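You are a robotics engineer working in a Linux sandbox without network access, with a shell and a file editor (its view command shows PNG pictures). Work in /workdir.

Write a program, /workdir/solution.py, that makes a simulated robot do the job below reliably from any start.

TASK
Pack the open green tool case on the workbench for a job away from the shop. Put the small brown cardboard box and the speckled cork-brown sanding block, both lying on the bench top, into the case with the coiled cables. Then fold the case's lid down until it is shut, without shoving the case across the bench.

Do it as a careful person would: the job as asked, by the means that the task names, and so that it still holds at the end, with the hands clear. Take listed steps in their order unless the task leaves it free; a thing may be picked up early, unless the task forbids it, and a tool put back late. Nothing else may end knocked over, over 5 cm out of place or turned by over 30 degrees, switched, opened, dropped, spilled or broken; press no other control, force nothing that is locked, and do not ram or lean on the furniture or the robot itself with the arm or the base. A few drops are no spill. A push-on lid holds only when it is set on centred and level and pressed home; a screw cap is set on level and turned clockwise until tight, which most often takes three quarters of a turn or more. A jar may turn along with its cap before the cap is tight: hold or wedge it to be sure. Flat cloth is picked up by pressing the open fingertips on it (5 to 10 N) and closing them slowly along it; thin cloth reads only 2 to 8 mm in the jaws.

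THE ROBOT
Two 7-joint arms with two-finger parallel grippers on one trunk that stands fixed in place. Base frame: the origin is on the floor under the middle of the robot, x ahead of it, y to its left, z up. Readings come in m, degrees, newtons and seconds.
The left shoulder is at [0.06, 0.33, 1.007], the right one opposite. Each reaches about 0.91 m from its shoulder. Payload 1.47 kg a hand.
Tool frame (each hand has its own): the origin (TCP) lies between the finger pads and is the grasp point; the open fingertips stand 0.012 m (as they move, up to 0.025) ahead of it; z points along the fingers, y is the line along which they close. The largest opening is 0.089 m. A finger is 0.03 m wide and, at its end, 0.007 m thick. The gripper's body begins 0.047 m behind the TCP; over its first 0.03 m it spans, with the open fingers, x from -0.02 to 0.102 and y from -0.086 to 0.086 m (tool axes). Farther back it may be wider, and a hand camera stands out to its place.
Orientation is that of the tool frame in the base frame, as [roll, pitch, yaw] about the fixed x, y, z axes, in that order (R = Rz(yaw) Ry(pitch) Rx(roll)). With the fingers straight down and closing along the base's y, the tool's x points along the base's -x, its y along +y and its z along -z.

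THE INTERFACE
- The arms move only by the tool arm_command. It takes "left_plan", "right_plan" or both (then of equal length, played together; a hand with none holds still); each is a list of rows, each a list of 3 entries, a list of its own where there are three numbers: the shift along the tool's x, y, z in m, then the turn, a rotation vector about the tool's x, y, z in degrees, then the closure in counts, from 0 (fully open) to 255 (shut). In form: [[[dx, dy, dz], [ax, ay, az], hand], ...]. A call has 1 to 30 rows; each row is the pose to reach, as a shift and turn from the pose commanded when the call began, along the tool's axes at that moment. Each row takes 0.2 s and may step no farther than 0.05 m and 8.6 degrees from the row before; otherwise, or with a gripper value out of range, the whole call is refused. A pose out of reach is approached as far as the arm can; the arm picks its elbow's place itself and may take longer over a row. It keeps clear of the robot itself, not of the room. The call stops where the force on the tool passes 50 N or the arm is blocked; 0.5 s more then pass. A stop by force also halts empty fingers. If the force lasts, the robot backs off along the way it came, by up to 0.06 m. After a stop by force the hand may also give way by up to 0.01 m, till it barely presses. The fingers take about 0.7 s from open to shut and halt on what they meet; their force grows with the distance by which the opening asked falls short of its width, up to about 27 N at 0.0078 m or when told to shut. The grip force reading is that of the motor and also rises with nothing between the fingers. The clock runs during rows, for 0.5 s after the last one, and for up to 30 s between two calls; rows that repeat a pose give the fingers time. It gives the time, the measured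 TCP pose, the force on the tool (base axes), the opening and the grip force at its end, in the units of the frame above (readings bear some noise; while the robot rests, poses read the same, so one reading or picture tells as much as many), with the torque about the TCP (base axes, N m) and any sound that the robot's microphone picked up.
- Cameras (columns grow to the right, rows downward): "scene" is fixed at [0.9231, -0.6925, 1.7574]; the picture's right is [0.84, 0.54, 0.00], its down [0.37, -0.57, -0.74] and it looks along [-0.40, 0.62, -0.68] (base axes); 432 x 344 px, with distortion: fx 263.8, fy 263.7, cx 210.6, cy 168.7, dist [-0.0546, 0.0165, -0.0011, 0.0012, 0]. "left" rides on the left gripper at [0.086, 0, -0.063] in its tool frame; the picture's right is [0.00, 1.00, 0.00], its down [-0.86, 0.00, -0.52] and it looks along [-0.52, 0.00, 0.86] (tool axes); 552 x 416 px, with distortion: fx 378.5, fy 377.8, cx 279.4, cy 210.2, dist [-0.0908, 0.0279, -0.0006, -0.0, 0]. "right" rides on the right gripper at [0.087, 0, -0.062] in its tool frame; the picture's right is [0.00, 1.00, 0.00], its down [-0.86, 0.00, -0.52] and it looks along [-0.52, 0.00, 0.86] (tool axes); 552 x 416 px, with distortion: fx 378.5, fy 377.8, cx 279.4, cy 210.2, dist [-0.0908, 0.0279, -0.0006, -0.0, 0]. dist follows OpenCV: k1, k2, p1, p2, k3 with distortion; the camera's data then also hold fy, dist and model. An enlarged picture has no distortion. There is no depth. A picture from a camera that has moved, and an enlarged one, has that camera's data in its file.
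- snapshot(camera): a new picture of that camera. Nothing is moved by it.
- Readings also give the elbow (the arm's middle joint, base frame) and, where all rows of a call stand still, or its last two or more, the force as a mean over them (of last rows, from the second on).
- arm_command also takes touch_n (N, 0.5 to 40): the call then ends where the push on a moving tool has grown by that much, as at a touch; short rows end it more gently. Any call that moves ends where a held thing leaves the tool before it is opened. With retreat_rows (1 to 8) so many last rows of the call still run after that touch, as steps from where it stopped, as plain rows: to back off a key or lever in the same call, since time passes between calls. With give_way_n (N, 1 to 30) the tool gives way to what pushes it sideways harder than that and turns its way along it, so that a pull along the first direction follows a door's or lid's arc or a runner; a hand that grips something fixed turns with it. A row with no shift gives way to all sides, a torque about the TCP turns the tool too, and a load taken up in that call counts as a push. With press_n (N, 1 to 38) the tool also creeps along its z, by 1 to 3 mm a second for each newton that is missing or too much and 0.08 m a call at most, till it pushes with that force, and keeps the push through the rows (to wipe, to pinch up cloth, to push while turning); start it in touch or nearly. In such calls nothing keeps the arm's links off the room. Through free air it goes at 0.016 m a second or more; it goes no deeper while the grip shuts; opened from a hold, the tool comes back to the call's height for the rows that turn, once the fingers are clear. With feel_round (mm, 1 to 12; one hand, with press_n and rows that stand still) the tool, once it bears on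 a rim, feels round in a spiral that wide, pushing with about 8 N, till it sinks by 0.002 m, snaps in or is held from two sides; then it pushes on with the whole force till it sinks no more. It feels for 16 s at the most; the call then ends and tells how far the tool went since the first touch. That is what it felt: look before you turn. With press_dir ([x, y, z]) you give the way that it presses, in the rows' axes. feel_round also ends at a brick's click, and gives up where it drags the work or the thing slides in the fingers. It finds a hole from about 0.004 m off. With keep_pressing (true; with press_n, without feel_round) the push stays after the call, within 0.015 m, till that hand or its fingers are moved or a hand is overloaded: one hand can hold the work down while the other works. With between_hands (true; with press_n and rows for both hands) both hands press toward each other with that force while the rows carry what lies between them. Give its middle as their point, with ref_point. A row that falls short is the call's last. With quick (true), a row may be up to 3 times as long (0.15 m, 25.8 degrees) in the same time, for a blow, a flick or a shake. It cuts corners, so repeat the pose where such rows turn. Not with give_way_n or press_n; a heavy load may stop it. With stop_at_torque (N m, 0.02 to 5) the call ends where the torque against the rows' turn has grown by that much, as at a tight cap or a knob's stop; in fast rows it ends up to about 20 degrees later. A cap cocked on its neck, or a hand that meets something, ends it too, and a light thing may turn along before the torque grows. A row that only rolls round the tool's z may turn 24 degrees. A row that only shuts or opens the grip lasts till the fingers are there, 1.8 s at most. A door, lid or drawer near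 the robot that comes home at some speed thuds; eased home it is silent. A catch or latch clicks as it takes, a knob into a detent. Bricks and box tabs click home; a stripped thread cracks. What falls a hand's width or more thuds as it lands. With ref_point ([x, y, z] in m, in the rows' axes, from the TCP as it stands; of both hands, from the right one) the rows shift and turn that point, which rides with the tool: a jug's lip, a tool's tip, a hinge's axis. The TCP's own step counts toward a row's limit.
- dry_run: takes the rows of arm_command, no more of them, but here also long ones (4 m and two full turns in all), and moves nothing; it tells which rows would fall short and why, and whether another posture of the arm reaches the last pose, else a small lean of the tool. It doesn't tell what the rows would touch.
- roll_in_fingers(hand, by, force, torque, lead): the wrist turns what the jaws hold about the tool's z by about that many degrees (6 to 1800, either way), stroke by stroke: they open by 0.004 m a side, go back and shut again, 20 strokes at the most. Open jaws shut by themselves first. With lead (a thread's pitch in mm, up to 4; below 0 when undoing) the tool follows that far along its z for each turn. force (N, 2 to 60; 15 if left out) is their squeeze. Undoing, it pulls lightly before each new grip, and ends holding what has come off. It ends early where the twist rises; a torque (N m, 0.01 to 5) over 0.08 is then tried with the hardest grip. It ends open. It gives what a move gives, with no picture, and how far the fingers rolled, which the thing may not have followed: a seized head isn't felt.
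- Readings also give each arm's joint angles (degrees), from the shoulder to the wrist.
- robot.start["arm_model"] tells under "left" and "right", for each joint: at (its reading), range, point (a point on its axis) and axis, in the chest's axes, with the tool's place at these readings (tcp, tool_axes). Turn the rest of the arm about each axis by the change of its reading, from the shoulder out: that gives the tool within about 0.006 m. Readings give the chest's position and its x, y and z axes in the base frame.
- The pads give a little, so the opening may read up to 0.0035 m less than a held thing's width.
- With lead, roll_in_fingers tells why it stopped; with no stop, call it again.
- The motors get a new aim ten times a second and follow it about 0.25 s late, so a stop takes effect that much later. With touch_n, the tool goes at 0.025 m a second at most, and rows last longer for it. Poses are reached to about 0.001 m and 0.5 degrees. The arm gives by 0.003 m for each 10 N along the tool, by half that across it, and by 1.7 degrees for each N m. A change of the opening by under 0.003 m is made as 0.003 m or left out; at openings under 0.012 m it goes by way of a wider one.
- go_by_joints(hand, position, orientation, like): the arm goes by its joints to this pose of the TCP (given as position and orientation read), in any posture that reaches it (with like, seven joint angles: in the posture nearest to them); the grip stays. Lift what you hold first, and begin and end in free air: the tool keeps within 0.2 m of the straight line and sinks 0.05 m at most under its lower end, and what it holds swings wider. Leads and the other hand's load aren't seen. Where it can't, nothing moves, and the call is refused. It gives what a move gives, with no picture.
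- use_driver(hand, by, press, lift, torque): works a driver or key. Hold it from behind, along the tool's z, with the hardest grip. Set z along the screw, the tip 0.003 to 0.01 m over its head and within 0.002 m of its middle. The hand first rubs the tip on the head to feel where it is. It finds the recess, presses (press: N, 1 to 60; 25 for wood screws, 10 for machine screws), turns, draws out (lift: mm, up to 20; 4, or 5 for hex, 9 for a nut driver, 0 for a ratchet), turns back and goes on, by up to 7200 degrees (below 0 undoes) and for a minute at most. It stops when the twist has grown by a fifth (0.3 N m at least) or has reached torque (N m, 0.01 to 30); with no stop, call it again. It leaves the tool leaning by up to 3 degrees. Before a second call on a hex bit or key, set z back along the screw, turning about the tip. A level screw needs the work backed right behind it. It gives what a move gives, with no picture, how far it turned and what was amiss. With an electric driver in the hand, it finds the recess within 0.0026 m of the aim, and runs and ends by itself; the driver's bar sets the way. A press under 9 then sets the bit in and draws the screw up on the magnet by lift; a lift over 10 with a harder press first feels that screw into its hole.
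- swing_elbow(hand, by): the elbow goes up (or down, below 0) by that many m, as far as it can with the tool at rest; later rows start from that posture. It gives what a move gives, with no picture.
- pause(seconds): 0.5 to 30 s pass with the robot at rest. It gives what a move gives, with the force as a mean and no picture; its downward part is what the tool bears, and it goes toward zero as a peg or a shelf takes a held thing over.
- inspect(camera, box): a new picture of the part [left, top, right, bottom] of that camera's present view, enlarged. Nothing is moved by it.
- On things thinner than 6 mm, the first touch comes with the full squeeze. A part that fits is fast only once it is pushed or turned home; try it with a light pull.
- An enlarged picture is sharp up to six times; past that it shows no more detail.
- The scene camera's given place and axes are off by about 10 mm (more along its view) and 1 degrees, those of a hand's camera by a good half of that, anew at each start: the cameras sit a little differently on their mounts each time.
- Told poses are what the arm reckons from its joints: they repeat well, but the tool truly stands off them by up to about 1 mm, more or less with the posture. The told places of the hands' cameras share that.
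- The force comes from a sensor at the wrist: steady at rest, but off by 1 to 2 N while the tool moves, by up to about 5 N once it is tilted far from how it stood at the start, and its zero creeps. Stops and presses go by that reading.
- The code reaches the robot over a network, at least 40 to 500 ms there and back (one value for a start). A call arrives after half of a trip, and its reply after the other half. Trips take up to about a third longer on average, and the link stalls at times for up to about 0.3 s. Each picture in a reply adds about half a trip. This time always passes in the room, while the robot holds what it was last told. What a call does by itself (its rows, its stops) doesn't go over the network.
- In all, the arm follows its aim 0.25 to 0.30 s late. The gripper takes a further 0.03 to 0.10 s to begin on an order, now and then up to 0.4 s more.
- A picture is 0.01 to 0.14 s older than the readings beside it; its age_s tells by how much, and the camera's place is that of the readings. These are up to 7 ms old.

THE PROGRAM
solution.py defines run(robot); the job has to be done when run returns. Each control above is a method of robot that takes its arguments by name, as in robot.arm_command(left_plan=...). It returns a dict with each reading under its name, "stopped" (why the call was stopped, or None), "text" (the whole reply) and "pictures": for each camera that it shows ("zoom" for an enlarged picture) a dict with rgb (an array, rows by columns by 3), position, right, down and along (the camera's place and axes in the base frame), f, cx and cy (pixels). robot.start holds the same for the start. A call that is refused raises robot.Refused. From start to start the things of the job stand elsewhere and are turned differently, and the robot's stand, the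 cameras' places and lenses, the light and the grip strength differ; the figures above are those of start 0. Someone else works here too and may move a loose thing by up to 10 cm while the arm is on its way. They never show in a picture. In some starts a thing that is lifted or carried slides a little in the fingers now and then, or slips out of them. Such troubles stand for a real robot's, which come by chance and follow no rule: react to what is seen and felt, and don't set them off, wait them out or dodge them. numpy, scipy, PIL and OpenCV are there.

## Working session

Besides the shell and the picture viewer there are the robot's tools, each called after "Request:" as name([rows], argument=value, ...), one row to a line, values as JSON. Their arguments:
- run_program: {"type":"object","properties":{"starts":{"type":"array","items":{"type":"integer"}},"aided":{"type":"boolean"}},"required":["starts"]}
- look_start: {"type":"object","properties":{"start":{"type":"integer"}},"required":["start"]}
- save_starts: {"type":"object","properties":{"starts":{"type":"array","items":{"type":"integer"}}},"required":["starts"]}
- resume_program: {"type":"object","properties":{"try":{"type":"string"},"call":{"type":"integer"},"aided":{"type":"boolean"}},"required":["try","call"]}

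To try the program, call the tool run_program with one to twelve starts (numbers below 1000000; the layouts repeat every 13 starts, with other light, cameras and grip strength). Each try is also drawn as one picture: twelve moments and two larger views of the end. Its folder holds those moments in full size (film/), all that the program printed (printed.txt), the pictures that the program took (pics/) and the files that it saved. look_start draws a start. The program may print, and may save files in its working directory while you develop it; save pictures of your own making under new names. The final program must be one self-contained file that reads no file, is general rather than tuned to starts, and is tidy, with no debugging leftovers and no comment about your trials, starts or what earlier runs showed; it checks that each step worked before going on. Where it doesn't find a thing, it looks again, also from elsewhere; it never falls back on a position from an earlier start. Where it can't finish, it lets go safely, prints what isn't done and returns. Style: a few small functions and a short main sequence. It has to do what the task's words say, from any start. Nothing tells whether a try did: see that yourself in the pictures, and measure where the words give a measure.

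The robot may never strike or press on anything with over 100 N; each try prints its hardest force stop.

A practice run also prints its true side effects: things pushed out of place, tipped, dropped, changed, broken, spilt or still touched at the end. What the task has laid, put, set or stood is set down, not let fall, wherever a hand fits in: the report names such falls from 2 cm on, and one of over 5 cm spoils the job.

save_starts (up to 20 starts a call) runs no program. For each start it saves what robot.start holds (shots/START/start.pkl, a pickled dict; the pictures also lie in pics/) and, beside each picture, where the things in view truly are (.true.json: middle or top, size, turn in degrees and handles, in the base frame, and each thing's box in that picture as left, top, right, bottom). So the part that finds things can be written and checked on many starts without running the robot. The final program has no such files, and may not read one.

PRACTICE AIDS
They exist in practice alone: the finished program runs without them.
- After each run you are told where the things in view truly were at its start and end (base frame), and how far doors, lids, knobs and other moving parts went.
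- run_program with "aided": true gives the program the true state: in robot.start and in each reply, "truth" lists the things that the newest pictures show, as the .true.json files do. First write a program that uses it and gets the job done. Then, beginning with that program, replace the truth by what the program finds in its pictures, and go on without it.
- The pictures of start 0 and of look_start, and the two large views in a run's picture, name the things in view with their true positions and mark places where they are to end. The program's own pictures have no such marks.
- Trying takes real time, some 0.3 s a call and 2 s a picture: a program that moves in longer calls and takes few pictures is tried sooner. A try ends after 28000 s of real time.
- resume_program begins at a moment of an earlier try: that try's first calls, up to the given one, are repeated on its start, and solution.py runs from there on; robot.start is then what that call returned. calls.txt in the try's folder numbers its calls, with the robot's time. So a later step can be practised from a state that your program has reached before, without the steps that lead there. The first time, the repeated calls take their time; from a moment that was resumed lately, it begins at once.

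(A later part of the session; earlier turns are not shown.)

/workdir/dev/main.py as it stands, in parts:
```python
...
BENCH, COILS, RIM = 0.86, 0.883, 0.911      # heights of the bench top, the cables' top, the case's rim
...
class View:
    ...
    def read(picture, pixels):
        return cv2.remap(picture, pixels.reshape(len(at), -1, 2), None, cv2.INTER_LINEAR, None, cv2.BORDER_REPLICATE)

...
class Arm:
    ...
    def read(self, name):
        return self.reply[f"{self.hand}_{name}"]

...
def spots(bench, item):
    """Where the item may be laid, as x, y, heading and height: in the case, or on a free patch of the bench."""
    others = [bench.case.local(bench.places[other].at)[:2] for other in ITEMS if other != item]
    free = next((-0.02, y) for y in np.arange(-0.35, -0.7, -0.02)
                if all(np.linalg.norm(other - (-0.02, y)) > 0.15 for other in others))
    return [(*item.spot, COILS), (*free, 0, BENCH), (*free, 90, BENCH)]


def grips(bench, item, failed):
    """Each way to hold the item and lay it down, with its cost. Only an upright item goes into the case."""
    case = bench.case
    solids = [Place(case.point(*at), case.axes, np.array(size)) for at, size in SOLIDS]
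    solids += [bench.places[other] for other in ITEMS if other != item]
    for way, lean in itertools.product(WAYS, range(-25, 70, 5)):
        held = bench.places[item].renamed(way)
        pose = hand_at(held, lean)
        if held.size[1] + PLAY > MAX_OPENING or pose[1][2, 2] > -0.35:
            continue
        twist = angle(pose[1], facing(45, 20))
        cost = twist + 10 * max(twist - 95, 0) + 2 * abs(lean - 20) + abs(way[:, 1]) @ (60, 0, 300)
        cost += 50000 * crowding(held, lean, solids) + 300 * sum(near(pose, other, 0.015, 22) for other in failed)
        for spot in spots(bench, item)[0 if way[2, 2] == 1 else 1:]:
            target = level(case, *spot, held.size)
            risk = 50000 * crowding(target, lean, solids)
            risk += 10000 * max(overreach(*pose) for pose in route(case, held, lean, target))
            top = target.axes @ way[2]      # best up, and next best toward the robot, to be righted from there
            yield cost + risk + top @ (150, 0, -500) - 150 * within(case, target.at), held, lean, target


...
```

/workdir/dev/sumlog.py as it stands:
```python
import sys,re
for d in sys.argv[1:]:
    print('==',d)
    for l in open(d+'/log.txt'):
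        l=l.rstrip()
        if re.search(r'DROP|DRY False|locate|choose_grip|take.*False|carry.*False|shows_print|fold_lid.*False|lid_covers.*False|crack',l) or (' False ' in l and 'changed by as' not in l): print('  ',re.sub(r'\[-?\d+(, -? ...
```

```bash
cd /workdir && python - <<'E'
s=open('dev/main.py').read()
def rep(old,new):
    global s
    assert s.count(old)==1,(s.count(old),old)
    s=s.replace(old,new)
rep("[0 if way[2, 2] == 1 else 1:]","[0 if way[2, 2] == 1 and lean < 40 else 1:]")
rep("top @ (150, 0, -500)","top @ (0, 150, -500)")
rep("next best toward the robot, to be righted from there","next best to the right, from where it is easily righted")
s=s.replace("50000 * crowding","80000 * crowding")
open('dev/main.py','w').write(s)
E
time python dev/plan_test.py nt
```

```text
0 box [w60 h9 l20 a20 case m78]
0 blk [w60 h5 l20 a20 case m48]
1 box [w60 h97 l20 a20 case m42]
1 blk [w60 h59 l20 a20 case m73]
2 box [w60 h80 l25 a25 case m55]
2 blk [w60 h27 l20 a20 case m72]
3 box [w60 h10 l25 a25 case m48 CR0.4]
3 blk [w60 h91 l20 a20 case m62]
4 box [w60 h29 l20 a20 case m44]
4 blk [w60 h33 l20 a20 case m72]
5 box [w70 h37 l20 a20 case m64]
5 blk [w60 h59 l20 a20 case m62]
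6 box [w70 h32 l20 a20 case m53]
6 blk [w60 h96 l20 a20 case m58]
7 box [w60 h-29 l20 a20 case m75]
7 blk [w60 h103 l20 a20 case m33]
8 box [w60 h90 l20 a20 case m70]
8 blk [w60 h31 l10 a10 case m73 CR8.8]
9 box [w70 h47 l20 a20 case m74]
9 blk [w60 h91 l20 a20 case m27]
10 box [w60 h2 l20 a20 case m55]
10 blk [w60 h120 l20 a20 case m40]
11 box [w60 h117 l20 a20 case m48]
11 blk [w60 h18 l20 a20 case m68]
12 box [w60 h7 l20 a20 case m67]
12 blk [w60 h121 l20 a20 case m26]
0 side 0  [w70 h90 l-25 a65 B-0.53 m41] [w60 h-0 l20 a20 case m60]
0 side 90 in [w70 h18 l20 a20 B-0.53 m60] [w70 h0 l20 a20 B-0.53 m60 n3] [w70 h0 l20 a20 B-0.53 m60 n3] [w70 h0 l20 a20 B-0.53 m60 n3] [w70 h0 l20 a20 B-0.53 m60 n3] [w70 h0 l20 a20 B-0.53 m60 n3] [w70 h0 l20 a20 B-0.53 m60 n3] LOOP
0 side 180  [w70 h103 l20 a20 B-0.53 m59] [w70 h0 l20 a20 B-0.53 m60 n3] [w70 h0 l20 a20 B-0.53 m60 n3] [w70 h0 l20 a20 B-0.53 m60 n3] [w70 h0 l20 a20 B-0.53 m60 n3] [w70 h0 l20 a20 B-0.53 m60 n3] [w70 h0 l20 a20 B-0.53 m60 n3] LOOP
0 side 270  [w70 h-19 l40 a40 B-0.53 m49 CR3.3] [w70 h90 l-25 a65 B-0.53 m39] [w60 h-0 l20 a20 case m60]
0 end 0  [w60 h-7 l20 a20 B-0.53 m55] [w60 h0 l20 a20 B-0.53 m61 n3] [w60 h0 l20 a20 B-0.53 m61 n3] [w60 h0 l20 a20 B-0.53 m61 n3] [w60 h0 l20 a20 B-0.53 m61 n3] [w60 h0 l20 a20 B-0.53 m61 n3] [w60 h0 l20 a20 B-0.53 m61 n3] LOOP
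0 end 90 in [w60 h88 l20 a20 B-0.53 m60] [w60 h0 l20 a20 B-0.53 m61 n3] [w60 h0 l20 a20 B-0.53 m61 n3] [w60 h0 l20 a20 B-0.53 m61 n3] [w60 h0 l20 a20 B-0.53 m61 n3] [w60 h0 l20 a20 B-0.53 m61 n3] [w60 h0 l20 a20 B-0.53 m61 n3] LOOP
0 end 180 in [w60 h-12 l-25 a65 B-0.53 m48] [w60 h90 l20 a20 case m50]
0 end 270  [w60 h81 l-25 a65 B-0.53 m45] [w60 h90 l20 a20 case m50]
0 under 10  [w60 h28 l20 a20 B-0.53 m58] [w60 h0 l-25 a65 B-0.53 m14 CR2.5] [w60 h90 l-25 a65 B-0.53 m39] [w60 h90 l20 a20 case m50]
0 under 100 in [w60 h91 l-25 a65 B-0.53 m57 CR4.5] [w60 h90 l-25 a65 B-0.53 m39] [w60 h90 l20 a20 case m50]
2 side 0 in [w70 h91 l30 a30 B-0.45 m68] [w70 h90 l-25 a65 B-0.45 m46 CR2.0] [w60 h-0 l25 a25 case m62]
2 side 90  [w45 h101 l20 a20 B-0.55 m69] [w70 h90 l20 a20 B-0.55 m54] [w70 h90 l20 a20 B-0.55 m54] [w70 h90 l20 a20 B-0.55 m54] [w70 h90 l20 a20 B-0.55 m54] [w70 h90 l20 a20 B-0.55 m54] [w70 h90 l20 a20 B-0.55 m54] LOOP
2 side 180  [w70 h72 l20 a20 B-0.55 m68] [w70 h0 l20 a20 B-0.55 m73] [w70 h0 l20 a20 B-0.55 m73] [w70 h0 l20 a20 B-0.55 m73] [w70 h0 l20 a20 B-0.55 m73] [w70 h0 l20 a20 B-0.55 m73] [w70 h0 l20 a20 B-0.55 m73] LOOP
2 side 270  [w70 h-18 l30 a30 B-0.55 m62 CR3.9] [w70 h90 l20 a20 B-0.55 m54] [w70 h90 l20 a20 B-0.55 m54] [w70 h90 l20 a20 B-0.55 m54] [w70 h90 l20 a20 B-0.55 m54] [w70 h90 l20 a20 B-0.55 m54] [w70 h90 l20 a20 B-0.55 m54] LOOP
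2 end 0 in [w60 h4 l20 a20 B-0.45 m69] [w60 h0 l20 a20 B-0.45 m69] [w60 h0 l20 a20 B-0.45 m69] [w60 h0 l20 a20 B-0.45 m69] [w60 h0 l20 a20 B-0.45 m69] [w60 h0 l20 a20 B-0.45 m69] [w60 h0 l20 a20 B-0.45 m69] LOOP
2 end 90  [w60 h90 l20 a20 B-0.55 m71] [w60 h0 l20 a20 B-0.55 m73] [w60 h0 l20 a20 B-0.55 m73] [w60 h0 l20 a20 B-0.55 m73] [w60 h0 l20 a20 B-0.55 m73] [w60 h0 l20 a20 B-0.55 m73] [w60 h0 l20 a20 B-0.55 m73] LOOP
2 end 180  [w60 h-14 l20 a20 B-0.55 m64] [w60 h90 l20 a20 B-0.55 m54] [w60 h90 l20 a20 B-0.55 m54] [w60 h90 l20 a20 B-0.55 m54] [w60 h90 l20 a20 B-0.55 m54] [w60 h90 l20 a20 B-0.55 m54] [w60 h90 l20 a20 B-0.55 m54] LOOP
2 end 270 in [w60 h101 l65 a65 B-0.45 m54] [w60 h90 l-25 a65 B-0.45 m46 CR2.0] [w60 h90 l25 a25 case m59]
2 under 10 in [w60 h-2 l20 a20 B-0.45 m68] [w60 h0 l-25 a65 B-0.45 m2 CR2.5] [w60 h90 l-25 a65 B-0.45 m46 CR2.0] [w60 h90 l25 a25 case m59]
2 under 100  [w60 h114 l10 a10 B-0.55 m68] [w60 h0 l-25 a65 B-0.55 m19 CR2.5] [w60 h90 l20 a20 B-0.55 m54] [w60 h90 l20 a20 B-0.55 m54] [w60 h90 l20 a20 B-0.55 m54] [w60 h90 l20 a20 B-0.55 m54] [w60 h90 l20 a20 B-0.55 m54] LOOP
8 side 0 in [w70 h81 l20 a20 B-0.35 m62] [w70 h90 l-25 a65 B-0.35 m37] [w60 h-0 l20 a20 case m56]
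8 side 90  [w45 h99 l20 a20 B-0.35 m57] [w70 h90 l-25 a65 B-0.35 m37] [w60 h-0 l20 a20 case m56]
8 side 180  [w70 h79 l20 a20 B-0.35 m57] [w70 h0 l20 a20 B-0.35 m57] [w70 h0 l20 a20 B-0.35 m57] [w70 h0 l20 a20 B-0.35 m57] [w70 h0 l20 a20 B-0.35 m57] [w70 h0 l20 a20 B-0.35 m57] [w70 h0 l20 a20 B-0.35 m57] LOOP
8 side 270 in [w70 h19 l20 a20 B-0.35 m61] [w70 h90 l-25 a65 B-0.35 m37] [w60 h-0 l20 a20 case m56]
8 end 0  [w60 h16 l20 a20 B-0.35 m57] [w60 h0 l20 a20 B-0.35 m57] [w60 h0 l20 a20 B-0.35 m57] [w60 h0 l20 a20 B-0.35 m57] [w60 h0 l20 a20 B-0.35 m57] [w60 h0 l20 a20 B-0.35 m57] [w60 h0 l20 a20 B-0.35 m57] LOOP
8 end 90  [w60 h71 l20 a20 B-0.35 m57] [w60 h0 l20 a20 B-0.35 m57] [w60 h0 l20 a20 B-0.35 m57] [w60 h0 l20 a20 B-0.35 m57] [w60 h0 l20 a20 B-0.35 m57] [w60 h0 l20 a20 B-0.35 m57] [w60 h0 l20 a20 B-0.35 m57] LOOP
8 end 180  [w60 h13 l20 a20 B-0.35 m60] [w60 h90 l-25 a65 B-0.35 m38] [w60 h90 l20 a20 case m62]
8 end 270  [w60 h80 l-25 a65 B-0.35 m40] [w60 h90 l20 a20 case m62]
8 under 10 in [w70 h113 l60 a30 B-0.35 m0] [w70 h0 l20 a20 B-0.35 m57] [w70 h0 l20 a20 B-0.35 m57] [w70 h0 l20 a20 B-0.35 m57] [w70 h0 l20 a20 B-0.35 m57] [w70 h0 l20 a20 B-0.35 m57] [w70 h0 l20 a20 B-0.35 m57] LOOP
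8 under 100  [w60 h87 l-25 a65 B-0.35 m40 CR2.5] [w60 h90 l-25 a65 B-0.35 m38] [w60 h90 l20 a20 case m62]
9 side 0 in [w70 h98 l-25 a65 B-0.43 m50 CR3.0] [w60 h90 l20 a20 case m50]
9 side 90 in [w70 h-20 l20 a20 B-0.43 m47] [w70 h0 l65 a25 B-0.43 m0 n3] [w60 h90 l20 a20 case m50]
9 side 180  [w70 h74 l20 a20 B-0.43 m47] [w70 h0 l65 a25 B-0.43 m0 n3] [w60 h90 l20 a20 case m50]
9 side 270  [w70 h9 l40 a40 B-0.43 m41 CR1.8] [w70 h90 l-25 a65 B-0.43 m30] [w60 h90 l20 a20 case m50]
9 end 0  [w60 h15 l20 a20 B-0.43 m47] [w60 h0 l65 a25 B-0.43 m1 n3] [w60 h0 l20 a20 case m46]
9 end 90  [w60 h84 l20 a20 B-0.53 m46] [w60 h0 l65 a25 B-0.53 m17] [w60 h0 l20 a20 case m47]
9 end 180 in [w60 h20 l20 a20 B-0.43 m56] [w60 h90 l-25 a65 B-0.43 m31] [w60 h0 l20 a20 case m46]
9 end 270 in [w60 h73 l20 a20 B-0.43 m59] [w60 h90 l-25 a65 B-0.43 m31] [w60 h0 l20 a20 case m46]
9 under 10 in [w60 h18 l20 a20 B-0.43 m46] [w70 h90 l-25 a65 B-0.43 m30 CR2.5] [w70 h90 l-25 a65 B-0.43 m30] [w60 h90 l20 a20 case m50]
9 under 100  [w60 h97 l20 a20 B-0.43 m46] [w70 h90 l-25 a65 B-0.43 m30 CR2.5] [w70 h90 l-25 a65 B-0.43 m30] [w60 h90 l20 a20 case m50]
real	0m48.084s
user	0m47.203s
sys	0m0.077s
```

```bash
cd /workdir && python - <<'E'
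s=open('dev/main.py').read()
def rep(old,new):
    global s
    assert s.count(old)==1,(s.count(old),old)
    s=s.replace(old,new)
rep("top @ (0, 150, -500)","top @ (150, 150, -600)")
rep("next best to the right, from where it is easily righted","next best toward the arm, which can right it from there")
rep("(60, 0, 300)","(60, 0, 60)")
rep("return [(*item.spot, COILS), (*free, 0, BENCH), (*free, 90, BENCH)]","return [(*item.spot, COILS)] + [(*free, heading, BENCH) for heading in (-45, 45, 135)]")
rep("next((-0.02, y) for y","next((-0.03, y) for y"); rep("other - (-0.02, y)","other - (-0.03, y)")
open('dev/main.py','w').write(s)
E
time python dev/plan_test.py t | cut -c1-200
```

```text
0 side 0  [w70 h90 l-25 a65 B-0.53 m41 n2 CR2.0] [w70 h45 l20 a20 case m69]
0 side 90 in [w45 h108 l20 a20 B-0.53 m62] [w70 h45 l-25 a65 B-0.53 m37 n2 CR2.0] [w70 h45 l20 a20 case m69]
0 side 180  [w45 h13 l20 a20 B-0.53 m24] [w70 h45 l-25 a65 B-0.53 m37 n2 CR2.0] [w70 h45 l20 a20 case m69]
0 side 270  [w45 h71 l20 a20 B-0.53 m20] [w70 h45 l-25 a65 B-0.53 m37 n2 CR2.0] [w70 h45 l20 a20 case m69]
0 end 0  [w45 h83 l20 a20 B-0.53 m57] [w60 h45 l-25 a65 B-0.53 m38 n2 CR2.0] [w60 h45 l20 a20 case m69]
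0 end 90 in [w45 h-2 l20 a20 B-0.53 m32] [w60 h45 l-25 a65 B-0.53 m38 n2 CR2.0] [w60 h45 l20 a20 case m69]
0 end 180 in [w60 h-12 l-25 a65 B-0.53 m48] [w70 h45 l20 a20 case m69]
0 end 270  [w60 h81 l-25 a65 B-0.53 m45 n2 CR2.0] [w60 h45 l20 a20 case m69]
0 under 10  [w60 h28 l20 a20 B-0.53 m58] [w70 h45 l-25 a65 B-0.53 m36 CR2.5] [w70 h45 l-25 a65 B-0.53 m37 n2 CR2.0] [w70 h45 l20 a20 case m69]
0 under 100 in [w60 h91 l-25 a65 B-0.53 m57 CR4.5] [w60 h45 l-25 a65 B-0.53 m38 n2 CR2.0] [w60 h45 l20 a20 case m69]
2 side 0 in [w70 h91 l-25 a65 B-0.45 m58 CR3.0] [w60 h45 l25 a25 case m73]
2 side 90  [w45 h101 l20 a20 B-0.55 m69] [w70 h45 l-25 a65 B-0.55 m36] [w60 h45 l25 a25 case m74]
2 side 180  [w45 h-18 l10 a10 B-0.55 m29] [w70 h45 l-25 a65 B-0.55 m36] [w60 h45 l25 a25 case m74]
2 side 270  [w45 h72 l10 a10 B-0.55 m27] [w70 h45 l-25 a65 B-0.55 m36] [w60 h45 l25 a25 case m74]
2 end 0 in [w45 h94 l40 a40 B-0.45 m60] [w60 h45 l-25 a65 B-0.45 m40] [w70 h45 l25 a25 case m73]
2 end 90  [w45 h0 l10 a10 B-0.55 m29] [w60 h45 l-25 a65 B-0.55 m36] [w70 h45 l25 a25 case m74]
2 end 180  [w60 h-14 l20 a20 B-0.55 m69] [w60 h45 l-25 a65 B-0.55 m36] [w70 h45 l25 a25 case m74]
2 end 270 in [w45 h11 l20 a20 B-0.45 m74] [w60 h45 l-25 a65 B-0.45 m40] [w70 h45 l25 a25 case m73]
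2 under 10 in [w60 h-2 l20 a20 B-0.45 m73] [w70 h45 l-25 a65 B-0.45 m38 n2 CR2.5] [w45 h45 l20 a20 B-0.45 m73] [w70 h45 l-25 a65 B-0.45 m39] [w60 h45 l25 a25 case m73]
2 under 100  [w60 h114 l10 a10 B-0.55 m68 n2] [w70 h45 l-25 a65 B-0.55 m36 n2 CR2.5] [w45 h45 l20 a20 B-0.55 m74] [w70 h45 l-25 a65 B-0.55 m36] [w60 h45 l25 a25 case m74]
8 side 0 in [w70 h81 l-25 a65 B-0.35 m48 CR3.2] [w60 h45 l20 a20 case m59]
8 side 90  [w45 h99 l20 a20 B-0.35 m58] [w70 h45 l-25 a65 B-0.35 m35] [w60 h45 l20 a20 case m59]
8 side 180  [w45 h-11 l20 a20 B-0.35 m36] [w70 h45 l-25 a65 B-0.35 m35] [w60 h45 l20 a20 case m59]
8 side 270 in [w70 h19 l20 a20 B-0.35 m61] [w70 h45 l-25 a65 B-0.35 m35] [w60 h45 l20 a20 case m59]
8 end 0  [w45 h106 l20 a20 B-0.35 m61] [w60 h45 l-25 a65 B-0.35 m36] [w70 h45 l20 a20 case m59]
8 end 90  [w45 h-19 l20 a20 B-0.35 m36] [w60 h45 l-25 a65 B-0.35 m36] [w70 h45 l20 a20 case m59]
8 end 180  [w60 h13 l20 a20 B-0.35 m60] [w60 h45 l-25 a65 B-0.35 m36] [w70 h45 l20 a20 case m59]
8 end 270  [w60 h80 l-25 a65 B-0.35 m40] [w70 h45 l20 a20 case m59]
8 under 10 in [w70 h113 l60 a30 B-0.35 m43] [w70 h-45 l65 a25 B-0.35 m36] [w60 h45 l20 a20 case m59]
8 under 100  [w60 h87 l-25 a65 B-0.35 m40 CR2.5] [w60 h45 l-25 a65 B-0.35 m36] [w70 h45 l20 a20 case m59]
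9 side 0 in [w70 h98 l-25 a65 B-0.45 m50 CR3.0] [w60 h45 l20 a20 case m50]
9 side 90 in [w45 h70 l20 a20 B-0.45 m52] [w70 h45 l-25 a65 B-0.45 m33] [w60 h45 l20 a20 case m50]
9 side 180  [w45 h-16 l20 a20 B-0.45 m33] [w70 h45 l-25 a65 B-0.45 m33] [w60 h45 l20 a20 case m50]
9 side 270  [w45 h99 l20 a20 B-0.45 m27] [w70 h45 l-25 a65 B-0.45 m33] [w60 h45 l20 a20 case m50]
9 end 0  [w45 h105 l20 a20 B-0.45 m51] [w60 h45 l-25 a65 B-0.45 m34] [w70 h45 l20 a20 case m50]
9 end 90  [w45 h-6 l20 a20 B-0.55 m23] [w60 h45 l-25 a65 B-0.55 m34] [w70 h45 l20 a20 case m56]
9 end 180 in [w60 h20 l20 a20 B-0.45 m51] [w60 h45 l-25 a65 B-0.45 m34] [w70 h45 l20 a20 case m50]
9 end 270 in [w60 h73 l20 a20 B-0.45 m51] [w60 h45 l-25 a65 B-0.45 m34] [w70 h45 l20 a20 case m50]
9 under 10 in [w60 h18 l20 a20 B-0.45 m52 n7] [w70 h45 l-25 a65 B-0.45 m32 CR2.5] [w70 h45 l-25 a65 B-0.45 m33] [w60 h45 l20 a20 case m50]
9 under 100  [w60 h97 l20 a20 B-0.45 m47] [w70 h45 l-25 a65 B-0.45 m32 CR2.5] [w70 h45 l-25 a65 B-0.45 m33] [w60 h45 l20 a20 case m50]
real	0m33.930s
user	0m33.298s
sys	0m0.103s
```

```bash
cd /workdir && python dev/plan_test.py n | paste - - | cut -c1-120; cat dev/main.py dev/debug_tail.py dev/drop_tail.py > solution.py
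```

```text
0 box [w60 h9 l20 a20 case m78]	0 blk [w60 h5 l20 a20 case m48]
1 box [w60 h97 l20 a20 case m42]	1 blk [w60 h59 l20 a20 case m73]
2 box [w60 h80 l25 a25 case m55]	2 blk [w60 h27 l20 a20 case m72]
3 box [w60 h10 l25 a25 case m48 CR0.4]	3 blk [w60 h91 l20 a20 case m62]
4 box [w60 h29 l20 a20 case m44]	4 blk [w60 h33 l20 a20 case m72]
5 box [w70 h37 l20 a20 case m64]	5 blk [w60 h59 l20 a20 case m62]
6 box [w70 h32 l20 a20 case m53]	6 blk [w60 h96 l20 a20 case m58]
7 box [w60 h-29 l20 a20 case m75]	7 blk [w60 h103 l20 a20 case m33]
8 box [w60 h90 l20 a20 case m70]	8 blk [w60 h31 l10 a10 case m73 CR8.8]
9 box [w70 h47 l20 a20 case m74]	9 blk [w60 h91 l20 a20 case m27]
10 box [w60 h2 l20 a20 case m55]	10 blk [w60 h120 l20 a20 case m40]
11 box [w60 h117 l20 a20 case m48]	11 blk [w60 h18 l20 a20 case m68]
12 box [w60 h7 l20 a20 case m67]	12 blk [w60 h121 l20 a20 case m26]
```

Request:
run_program(starts=[0,2,5,8,9,11], aided=true)

```text
start 0: the program ran to its end; ended at 281 s after 145 calls; force stops 0; side effects: none; picture: runs/019_start0/film.png
truly, at the start (base frame, m): cardboard box middle [0.691, -0.45, 0.882], turned -171.0 degrees; small tool case top [0.64, 0.085, 0.868], turned 0.0 degrees; sanding block middle [0.581, -0.283, 0.875], turned -175.0 degrees; small tool case lid middle [0.64, 0.316, 1.071], turned to 105.0 degrees (shut 0.0, open 105.0)
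truly, at the end (base frame, m): cardboard box middle [0.583, 0.14, 0.905], turned 134.0 degrees; small tool case top [0.639, 0.082, 0.868], turned 0.0 degrees; sanding block middle [0.636, 0.02, 0.898], turned 179.0 degrees; small tool case lid middle [0.639, 0.072, 0.942], turned to -0.0 degrees (shut 0.0, open 105.0)
truly, parts that move: small tool case lid turns from 0 (shut) to 105 (open) degrees: 105 at the start, -0 to 105 on the way, -0 at the end; small tool case left latch slides from 0 (shut) to 23 (open) mm: 23 at the start, 23 to 23 on the way, 23 at the end; small tool case right latch slides from 0 (shut) to 23 (open) mm: 23 at the start, 23 to 23 on the way, 23 at the end; battery tester test key slides from 0 (shut) to 3 (open) mm: -0 at the start, -0 to -0 on the way, -0 at the end; battery charger drain key slides from 0 (shut) to 3 (open) mm: -0 at the start, -0 to -0 on the way, -0 at the end; cordless driver trigger slides from 0 (shut) to 8 (open) mm: -0 at the start, -0 to -0 on the way, -0 at the end; bench drawer marked drivers slides from 0 (shut) to 464 (open) mm: 0 at the start, 0 to 0 on the way, 0 at the end; hot air gun trigger slides from 0 (shut) to 9 (open) mm: -0 at the start, -0 to -0 on the way, -0 at the end
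Both things are in the case and its lid is shut.

start 2: the program ran to its end; ended at 242 s after 122 calls; force stops 0; side effects: none; picture: runs/019_start2/film.png
truly, at the start (base frame, m): cardboard box middle [0.592, -0.301, 0.882], turned 80.0 degrees; small tool case top [0.69, 0.085, 0.868], turned 0.0 degrees; sanding block middle [0.721, -0.21, 0.875], turned 27.0 degrees; small tool case lid middle [0.69, 0.316, 1.071], turned to 105.0 degrees (shut 0.0, open 105.0)
truly, at the end (base frame, m): cardboard box middle [0.636, 0.141, 0.905], turned 45.0 degrees; small tool case top [0.69, 0.083, 0.868], turned 0.0 degrees; sanding block middle [0.691, 0.022, 0.898], turned -1.0 degrees; small tool case lid middle [0.69, 0.073, 0.942], turned to -0.0 degrees (shut 0.0, open 105.0)
truly, parts that move: small tool case lid turns from 0 (shut) to 105 (open) degrees: 105 at the start, -0 to 105 on the way, -0 at the end; small tool case left latch slides from 0 (shut) to 23 (open) mm: 23 at the start, 23 to 23 on the way, 23 at the end; small tool case right latch slides from 0 (shut) to 23 (open) mm: 23 at the start, 23 to 23 on the way, 23 at the end; battery tester test key slides from 0 (shut) to 3 (open) mm: -0 at the start, -0 to -0 on the way, -0 at the end; battery charger drain key slides from 0 (shut) to 3 (open) mm: -0 at the start, -0 to -0 on the way, -0 at the end; bench drawer marked drivers slides from 0 (shut) to 464 (open) mm: 0 at the start, 0 to 0 on the way, 0 at the end; hot air gun trigger slides from 0 (shut) to 9 (open) mm: -0 at the start, -0 to -0 on the way, -0 at the end
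Both things are in the case and its lid is shut.

start 5: the program ran to its end; ended at 472 s after 256 calls; force stops 0; side effects: sanding block was dropped, not set down; sanding block was let fall 5 cm into its place; picture: runs/019_start5/film.png
truly, at the start (base frame, m): cardboard box middle [0.614, -0.393, 0.882], turned 127.0 degrees; small tool case top [0.59, 0.085, 0.868], turned 0.0 degrees; sanding block middle [0.66, -0.208, 0.875], turned 59.0 degrees; small tool case lid middle [0.59, 0.316, 1.071], turned to 105.0 degrees (shut 0.0, open 105.0)
truly, at the end (base frame, m): cardboard box middle [0.534, 0.146, 0.905], turned -136.0 degrees; small tool case top [0.589, 0.084, 0.868], turned 0.0 degrees; sanding block middle [0.584, -0.001, 0.893], turned 78.0 degrees; small tool case lid middle [0.589, 0.074, 0.942], turned to -0.0 degrees (shut 0.0, open 105.0)
truly, parts that move: small tool case lid turns from 0 (shut) to 105 (open) degrees: 105 at the start, -0 to 105 on the way, -0 at the end; small tool case left latch slides from 0 (shut) to 23 (open) mm: 23 at the start, 23 to 23 on the way, 23 at the end; small tool case right latch slides from 0 (shut) to 23 (open) mm: 23 at the start, 23 to 23 on the way, 23 at the end; battery tester test key slides from 0 (shut) to 3 (open) mm: -0 at the start, -0 to -0 on the way, -0 at the end; battery charger drain key slides from 0 (shut) to 3 (open) mm: -0 at the start, -0 to -0 on the way, -0 at the end; bench drawer marked drivers slides from 0 (shut) to 464 (open) mm: 0 at the start, 0 to 0 on the way, 0 at the end; hot air gun trigger slides from 0 (shut) to 9 (open) mm: -0 at the start, -0 to -0 on the way, -0 at the end
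Both things are in the case and its lid is shut.

start 8: the program ran to its end; ended at 231 s after 122 calls; force stops 0; side effects: none; picture: runs/019_start8/film.png
truly, at the start (base frame, m): cardboard box middle [0.683, -0.293, 0.882], turned 90.0 degrees; small tool case top [0.64, 0.035, 0.868], turned 0.0 degrees; sanding block middle [0.747, -0.433, 0.875], turned -149.0 degrees; small tool case lid middle [0.64, 0.266, 1.071], turned to 105.0 degrees (shut 0.0, open 105.0)
truly, at the end (base frame, m): cardboard box middle [0.583, 0.094, 0.905], turned 45.0 degrees; small tool case top [0.639, 0.033, 0.868], turned 0.0 degrees; sanding block middle [0.641, -0.026, 0.898], turned 180.0 degrees; small tool case lid middle [0.639, 0.023, 0.942], turned to -0.0 degrees (shut 0.0, open 105.0); small tool case left latch middle [0.548, -0.147, 0.905], slid to 0.023 (shut 0.0, open 0.023)
truly, parts that move: small tool case lid turns from 0 (shut) to 105 (open) degrees: 105 at the start, -0 to 105 on the way, -0 at the end; small tool case left latch slides from 0 (shut) to 23 (open) mm: 23 at the start, 23 to 23 on the way, 23 at the end; small tool case right latch slides from 0 (shut) to 23 (open) mm: 23 at the start, 23 to 23 on the way, 23 at the end; battery tester test key slides from 0 (shut) to 3 (open) mm: -0 at the start, -0 to -0 on the way, -0 at the end; battery charger drain key slides from 0 (shut) to 3 (open) mm: -0 at the start, -0 to -0 on the way, -0 at the end; cordless driver trigger slides from 0 (shut) to 8 (open) mm: -0 at the start, -0 to -0 on the way, -0 at the end; hot air gun trigger slides from 0 (shut) to 9 (open) mm: -0 at the start, -0 to -0 on the way, -0 at the end; bench drawer marked drivers slides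 from 0 (shut) to 464 (open) mm: 0 at the start, 0 to 0 on the way, 0 at the end
Both things are in the case and its lid is shut.

start 9: the program ran to its end; ended at 314 s after 144 calls; force stops 0; side effects: none; picture: runs/019_start9/film.png
truly, at the start (base frame, m): cardboard box middle [0.672, -0.335, 0.882], turned 137.0 degrees; small tool case top [0.59, 0.135, 0.868], turned 0.0 degrees; sanding block middle [0.487, -0.169, 0.875], turned -89.0 degrees; small tool case lid middle [0.59, 0.366, 1.071], turned to 105.0 degrees (shut 0.0, open 105.0)
truly, at the end (base frame, m): cardboard box middle [0.534, 0.195, 0.905], turned 44.0 degrees; small tool case top [0.59, 0.135, 0.868], turned 0.0 degrees; sanding block middle [0.588, 0.075, 0.898], turned 179.0 degrees; small tool case lid middle [0.59, 0.125, 0.942], turned to -0.0 degrees (shut 0.0, open 105.0); orange-banded battery pack middle [0.732, -0.55, 0.885], turned -90.0 degrees
truly, parts that move: small tool case lid turns from 0 (shut) to 105 (open) degrees: 105 at the start, -0 to 105 on the way, -0 at the end; small tool case left latch slides from 0 (shut) to 23 (open) mm: 23 at the start, 23 to 23 on the way, 23 at the end; small tool case right latch slides from 0 (shut) to 23 (open) mm: 23 at the start, 23 to 23 on the way, 23 at the end; battery tester test key slides from 0 (shut) to 3 (open) mm: -0 at the start, -0 to -0 on the way, -0 at the end; battery charger drain key slides from 0 (shut) to 3 (open) mm: -0 at the start, -0 to -0 on the way, -0 at the end; bench drawer marked drivers slides from 0 (shut) to 464 (open) mm: 0 at the start, 0 to 0 on the way, 0 at the end; hot air gun trigger slides from 0 (shut) to 9 (open) mm: -0 at the start, -0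 to -0 on the way, -0 at the end
Both things are in the case and its lid is shut.

start 11: the program ran to its end; ended at 315 s after 143 calls; force stops 0; side effects: none; picture: runs/019_start11/film.png
truly, at the start (base frame, m): cardboard box middle [0.594, -0.144, 0.882], turned 117.0 degrees; small tool case top [0.64, 0.135, 0.868], turned 0.0 degrees; sanding block middle [0.656, -0.399, 0.875], turned 18.0 degrees; small tool case lid middle [0.64, 0.366, 1.071], turned to 105.0 degrees (shut 0.0, open 105.0)
truly, at the end (base frame, m): cardboard box middle [0.582, 0.191, 0.905], turned -46.0 degrees; small tool case top [0.639, 0.133, 0.868], turned 0.0 degrees; sanding block middle [0.634, 0.073, 0.898], turned -2.0 degrees; small tool case lid middle [0.639, 0.123, 0.942], turned to -0.0 degrees (shut 0.0, open 105.0)
truly, parts that move: small tool case lid turns from 0 (shut) to 105 (open) degrees: 105 at the start, -0 to 105 on the way, -0 at the end; small tool case left latch slides from 0 (shut) to 23 (open) mm: 23 at the start, 23 to 23 on the way, 23 at the end; small tool case right latch slides from 0 (shut) to 23 (open) mm: 23 at the start, 23 to 23 on the way, 23 at the end; battery tester test key slides from 0 (shut) to 3 (open) mm: -0 at the start, -0 to -0 on the way, -0 at the end; battery charger drain key slides from 0 (shut) to 3 (open) mm: -0 at the start, -0 to -0 on the way, -0 at the end; bench drawer marked drivers slides from 0 (shut) to 464 (open) mm: 0 at the start, 0 to 0 on the way, 0 at the end; hot air gun trigger slides from 0 (shut) to 9 (open) mm: -0 at the start, -0 to -0 on the way, -0 at the end
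Both things are in the case and its lid is shut.
```

```bash
cd /workdir && python dev/sumlog.py runs/019_start5 | cut -c1-140; python dev/sumlog.py runs/019_start{0,2,8,9,11} | grep -v "test drop\|carry\|shows_print.*True" | cut -c1-125 | awk '!/locate/ || (getline nxt && print_both())  function print_both(){print; print nxt; return 0}' | grep -v "^$" | head -0; python dev/sumlog.py runs/019_start{0,2,8,9,11} | grep "==\|DROP\|choose\|take\|DRY\|False None" | cut -c1-125
```

```text
== runs/019_start5
   locate ['block'] [0.659,-0.207,0.875] h59 z[0.0,-0.0,1.0] [108,60,28] s0.81
   locate ['box'] [0.613,-0.392,0.883] h126 z[0.0,-0.0,1.0] [70,60,45] s0.65
   locate ['box'] [0.614,-0.392,0.883] h126 z[-0.0,-0.0,1.0] [70,60,45] s0.68
   choose_grip ['box'] [0.614,-0.392,0.883] h36 z[-0.0,-0.0,1.0] [60,70,45] s0.68 lean 20 -> [0.535,0.145,0.906]
   take ['box'] False
   locate ['box'] [0.658,-0.428,0.883] h124 z[-0.0,0.0,1.0] [70,60,45] s0.65
   shows_print [] True
   choose_grip ['box'] [0.658,-0.428,0.883] h34 z[-0.0,0.0,1.0] [60,70,45] s0.65 lean 20 -> [0.535,0.145,0.906]
   DROP at [-0.    -0.149  0.071]
   87.0 right [0.535,0.145,0.982] dz 0.0003 err 0.1696 ang 44.9 False test drop [10,22,18,89,12,60,-68] elb [0.21,-0.29,1.26] [-0.4,-0.3,0.7
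   carry [] False
   locate ['box'] [0.587,-0.081,0.936] h180 z[0.0,-0.0,1.0] [70,60,45] s0.75
   shows_print [] True
   choose_grip ['box'] [0.587,-0.081,0.936] h-0 z[0.0,-0.0,1.0] [70,60,45] s0.75 lean 20 -> [0.534,0.145,0.906]
   locate ['box'] [0.534,0.148,0.906] h45 z[0.0,-0.0,1.0] [70,60,45] s0.77
   locate ['block'] [0.659,-0.207,0.876] h59 z[0.0,-0.0,1.0] [108,60,28] s0.81
   choose_grip ['block'] [0.659,-0.207,0.876] h59 z[0.0,-0.0,1.0] [108,60,28] s0.81 lean 20 -> [0.588,0.024,0.897]
   DROP at [ 0.    -0.092  0.063]
   156.3 right [0.588,0.024,0.974] dz -0.0015 err 0.0256 ang 59.6 False test drop [14,17,16,100,6,45,-33] elb [0.19,-0.28,1.27] [-0.4,-0.7,0
   carry [] False
   locate ['block'] [0.596,-0.006,0.894] h81 z[-0.0,-0.0,1.0] [108,60,28] s0.96
   choose_grip ['block'] [0.596,-0.006,0.894] h81 z[-0.0,-0.0,1.0] [108,60,28] s0.96 lean 20 -> [0.589,0.024,0.897]
   take ['block'] False
   locate ['block'] [0.595,-0.005,0.893] h80 z[-0.0,-0.0,1.0] [108,60,28] s0.96
   choose_grip ['block'] [0.595,-0.005,0.893] h80 z[-0.0,-0.0,1.0] [108,60,28] s0.96 lean -5 -> [0.589,0.024,0.897]
   take ['block'] False
   locate ['block'] [0.593,-0.005,0.895] h80 z[-0.0,-0.0,1.0] [108,60,28] s0.96
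   choose_grip ['block'] [0.593,-0.005,0.895] h80 z[-0.0,-0.0,1.0] [108,60,28] s0.96 lean 45 -> [0.556,-0.265,0.874]
   take ['block'] False
   locate ['block'] [0.591,-0.003,0.893] h79 z[-0.0,-0.0,1.0] [108,60,28] s0.96
   choose_grip ['block'] [0.591,-0.003,0.893] h79 z[-0.0,-0.0,1.0] [108,60,28] s0.96 lean 20 -> [0.589,0.024,0.897]
   take ['block'] False
   locate ['block'] [0.589,-0.001,0.892] h78 z[-0.0,-0.0,1.0] [108,60,28] s0.96
   choose_grip ['block'] [0.589,-0.001,0.892] h78 z[-0.0,-0.0,1.0] [108,60,28] s0.96 lean -5 -> [0.589,0.024,0.897]
   take ['block'] False
   locate ['block'] [0.588,-0.002,0.893] h78 z[-0.0,-0.0,1.0] [108,60,28] s0.97
   choose_grip ['block'] [0.588,-0.002,0.893] h78 z[-0.0,-0.0,1.0] [108,60,28] s0.97 lean 45 -> [0.556,-0.265,0.874]
   take ['block'] False
   locate ['block'] [0.587,-0.001,0.893] h78 z[-0.0,-0.0,1.0] [108,60,28] s0.96
   choose_grip ['block'] [0.587,-0.001,0.893] h78 z[-0.0,-0.0,1.0] [108,60,28] s0.96 lean 20 -> [0.589,0.024,0.897]
   take ['block'] False
   locate ['block'] [0.586,-0.0,0.893] h78 z[-0.0,-0.0,1.0] [108,60,28] s0.96
   choose_grip ['block'] [0.586,-0.0,0.893] h-102 z[-0.0,-0.0,1.0] [108,60,28] s0.96 lean 10 -> [0.589,0.024,0.897]
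   take ['block'] False
   locate ['block'] [0.584,0.0,0.892] h78 z[-0.0,-0.0,1.0] [108,60,28] s0.96
   choose_grip ['block'] [0.584,0.0,0.892] h78 z[-0.0,-0.0,1.0] [108,60,28] s0.96 lean -5 -> [0.589,0.024,0.897]
   take ['block'] False
   locate ['block'] [0.583,0.0,0.892] h78 z[-0.0,-0.0,1.0] [108,60,28] s0.97
   locate ['box'] [0.535,0.149,0.905] h44 z[-0.0,-0.0,1.0] [70,60,45] s0.78
   locate ['block'] [0.583,0.0,0.892] h78 z[-0.0,-0.0,1.0] [108,60,28] s0.97
== runs/019_start0
   choose_grip ['box'] [0.691,-0.449,0.883] h9 z[-0.0,-0.0,1.0] [70,60,45] s0.66 lean 20 -> [0.584,0.143,0.906]
   DROP at [ 0.    -0.1    0.071]
   choose_grip ['box'] [0.641,-0.029,0.906] h95 z[-0.05,0.71,0.7] [70,60,45] s0.81 lean 55 -> [0.605,-0.447,0.882]
   choose_grip ['box'] [0.606,-0.447,0.883] h45 z[-0.0,-0.0,1.0] [60,70,45] s0.70 lean 20 -> [0.585,0.143,0.906]
   choose_grip ['block'] [0.581,-0.284,0.874] h3 z[-0.0,0.0,1.0] [108,60,28] s0.75 lean 20 -> [0.639,0.023,0.897]
   DROP at [ 0.    -0.149  0.063]
   choose_grip ['block'] [0.603,-0.234,0.874] h36 z[0.0,-0.0,1.0] [108,60,28] s0.74 lean 20 -> [0.639,0.023,0.897]
== runs/019_start2
   choose_grip ['box'] [0.592,-0.3,0.883] h80 z[0.0,-0.0,1.0] [70,60,45] s0.73 lean 25 -> [0.635,0.144,0.906]
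   DROP at [-0.    -0.221  0.071]
   choose_grip ['box'] [0.686,-0.155,0.898] h85 z[-0.18,0.34,0.92] [70,60,45] s0.74 lean 25 -> [0.636,0.145,0.906]
   choose_grip ['block'] [0.721,-0.211,0.874] h28 z[-0.0,-0.0,1.0] [108,60,28] s0.74 lean 20 -> [0.691,0.025,0.897]
   DROP at [ 0.    -0.1    0.063]
   choose_grip ['block'] [0.687,-0.025,0.912] h91 z[0.03,0.29,0.96] [108,60,28] s0.92 lean 35 -> [0.69,0.025,0.897]
== runs/019_start8
   choose_grip ['box'] [0.684,-0.292,0.883] h91 z[-0.0,-0.0,1.0] [70,60,45] s0.70 lean 20 -> [0.585,0.095,0.906]
   DROP at [-0.007 -0.08   0.071]
   choose_grip ['box'] [0.637,-0.069,0.902] h89 z[0.02,-0.33,0.94] [70,60,45] s0.82 lean 20 -> [0.584,0.095,0.906]
   choose_grip ['block'] [0.747,-0.434,0.876] h30 z[-0.0,0.0,1.0] [108,60,28] s0.78 lean 10 -> [0.639,-0.025,0.897]
   DROP at [ 0.    -0.1    0.063]
   choose_grip ['block'] [0.642,-0.082,0.919] h91 z[0.0,0.32,0.95] [108,60,28] s0.96 lean 20 -> [0.639,-0.025,0.897]
== runs/019_start9
   choose_grip ['box'] [0.673,-0.332,0.883] h48 z[-0.0,-0.0,1.0] [60,70,45] s0.66 lean 20 -> [0.534,0.194,0.906]
   DROP at [ 0.    -0.1    0.071]
   choose_grip ['box'] [0.587,0.018,0.903] h91 z[-0.02,0.77,0.63] [60,70,45] s0.88 lean 45 -> [0.555,-0.308,0.882]
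   choose_grip ['box'] [0.554,-0.305,0.883] h45 z[0.0,-0.0,1.0] [70,60,45] s0.66 lean 20 -> [0.534,0.195,0.906]
   choose_grip ['block'] [0.487,-0.169,0.875] h92 z[-0.0,0.0,1.0] [108,60,28] s0.83 lean 20 -> [0.588,0.074,0.897]
   DROP at [ 0.    -0.173  0.063]
   choose_grip ['block'] [0.585,-0.099,0.903] h90 z[0.01,-0.56,0.83] [108,60,28] s0.83 lean 20 -> [0.589,0.074,0.897]
== runs/019_start11
   choose_grip ['box'] [0.596,-0.142,0.883] h116 z[-0.0,-0.0,1.0] [70,60,45] s0.64 lean 20 -> [0.585,0.195,0.906]
   DROP at [-0.    -0.197  0.071]
   choose_grip ['box'] [0.636,-0.126,0.895] h83 z[-0.12,-0.99,-0.0] [70,60,45] s0.64 lean -25 -> [0.609,-0.215,0.882]
   choose_grip ['box'] [0.611,-0.214,0.883] h45 z[-0.0,-0.0,1.0] [60,70,45] s0.62 lean 20 -> [0.585,0.195,0.906]
   choose_grip ['block'] [0.657,-0.399,0.875] h17 z[-0.0,0.0,1.0] [108,60,28] s0.71 lean 20 -> [0.638,0.075,0.897]
   DROP at [ 0.    -0.09   0.063]
   choose_grip ['block'] [0.649,0.045,0.895] h79 z[-0.23,-0.07,0.97] [108,60,28] s0.94 lean 20 -> [0.638,0.075,0.897]awk: cmd. line:1: !/locate/ || (getline nxt && print_both())  function print_both(){print; print nxt; return 0}
awk: cmd. line:1:                                             ^ syntax error
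```

```bash
cd /workdir && grep -n -A9 "choose_grip \['sanding block'\] \[0.596" runs/019_start5/log.txt | sed 's/stopped in row.*changed by as[a-z ]*/TOUCH/; s/, /,/g' | cut -c1-200; grep -n -A8 "choose_grip \['sanding block'\] \[0.595" runs/019_start5/log.txt | sed 's/stopped in row.*changed by as[a-z ]*/TOUCH/; s/, /,/g' | cut -c1-200; ls runs/019_start5/pics | sed -n '40,75p' | grep png
```

```text
127:    choose_grip ['sanding block'] [0.596,-0.006,0.894] h81 z[-0.0,-0.0,1.0] [108,60,28] s0.96 lean 20 -> [0.589,0.024,0.897]
128-175.2 right [0.593,-0.025,1.021] dz -0.0011 err 0.0012 ang 0.3 True None [8,19,18,89,11,61,-59] elb [0.2,-0.29,1.27] [-0.5,-0.3,0.7] 0.076 0.0 
129-178.3 right [0.593,-0.025,0.961] dz 0.0005 err 0.0006 ang 0.3 True None [8,20,18,96,12,52,-62] elb [0.21,-0.29,1.26] [-0.4,-0.3,0.6] 0.076 0.0 
130-    fit_item ['sanding block'] [0.599,-0.006,0.895] h80 z[-0.26,-0.04,0.97] [108,60,28] s0.97
131-181.7 right [0.596,-0.006,0.909] dz -0.0005 err 0.0007 ang 0.3 True None [10,26,19,97,11,46,-61] elb [0.23,-0.28,1.25] [-0.4,0.0,0.6] 0.076 0.1 
132-182.9 right [0.596,-0.006,0.908] dz 0.0004 err 0.0004 ang 0.3 True None [10,26,18,97,11,46,-61] elb [0.23,-0.28,1.25] [-0.9,-0.1,1.0] 0.0676 22.8 
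133-    take ['sanding block'] False
134-184.2 right [0.596,-0.007,0.909] dz 0.0000 err 0.0000 ang 0.0 True None [10,26,18,97,11,46,-61] elb [0.23,-0.28,1.25] [-0.6,0.0,0.6] 0.0832 0.1 
135-186.2 right [0.594,-0.024,0.996] dz 0.0002 err 0.0006 ang 0.0 True None [8,19,19,92,11,58,-60] elb [0.2,-0.29,1.27] [-0.4,-0.4,0.4] 0.0832 0.0 
136-189.8 right [0.48,-0.42,1.22] dz 0.0006 err 0.0017 ang 0.2 True None [-19,-24,2,107,8,72,-17] elb [-0.01,-0.3,1.3] [0.0,-0.5,-0.9] 0.0888 0.1 
146:    choose_grip ['sanding block'] [0.595,-0.005,0.893] h80 z[-0.0,-0.0,1.0] [108,60,28] s0.96 lean -5 -> [0.589,0.024,0.897]
147-202.6 right [0.596,-0.0,1.023] dz -0.0005 err 0.0005 ang 0.3 True None [18,41,29,51,-21,94,-39] elb [0.27,-0.23,1.2] [0.5,0.2,0.0] 0.076 0.0 
148-205.8 right [0.596,-0.0,0.963] dz 0.0003 err 0.0006 ang 0.3 True None [13,40,32,65,-23,84,-36] elb [0.27,-0.25,1.2] [0.3,0.4,0.0] 0.076 0.0 
149-    fit_item ['sanding block'] [0.597,-0.006,0.894] h81 z[-0.0,-0.0,1.0] [108,60,28] s0.91
150-209.2 right [0.595,-0.005,0.908] dz -0.0002 err 0.0007 ang 0.2 True None [11,40,31,74,-23,75,-35] elb [0.27,-0.26,1.2] [0.1,0.4,-0.1] 0.076 0.0 
151-210.4 right [0.595,-0.004,0.908] dz 0.0003 err 0.0003 ang 0.0 True None [11,40,31,74,-23,75,-35] elb [0.27,-0.26,1.2] [-0.2,0.3,0.5] 0.0668 23.3 
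152-    take ['sanding block'] False
153-211.6 right [0.595,-0.004,0.908] dz 0.0000 err 0.0000 ang 0.0 True None [11,40,31,74,-23,75,-35] elb [0.27,-0.26,1.2] [0.1,0.4,-0.1] 0.0824 0.0 
154-213.6 right [0.595,-0.0,0.998] dz -0.0000 err 0.0002 ang 0.0 True None [15,39,31,59,-22,89,-38] elb [0.27,-0.24,1.2] [0.4,0.2,-0.1] 0.0824 0.0 
050_right.png
052_right.png
055_right.png
057_right.png
062_right.png
072_right.png
075_right.png
077_right.png
080_right.png
084_right.png
096_right.png
098_right.png
101_right.png
103_right.png
108_right.png
118_right.png
120_right.png
122_right.png
```

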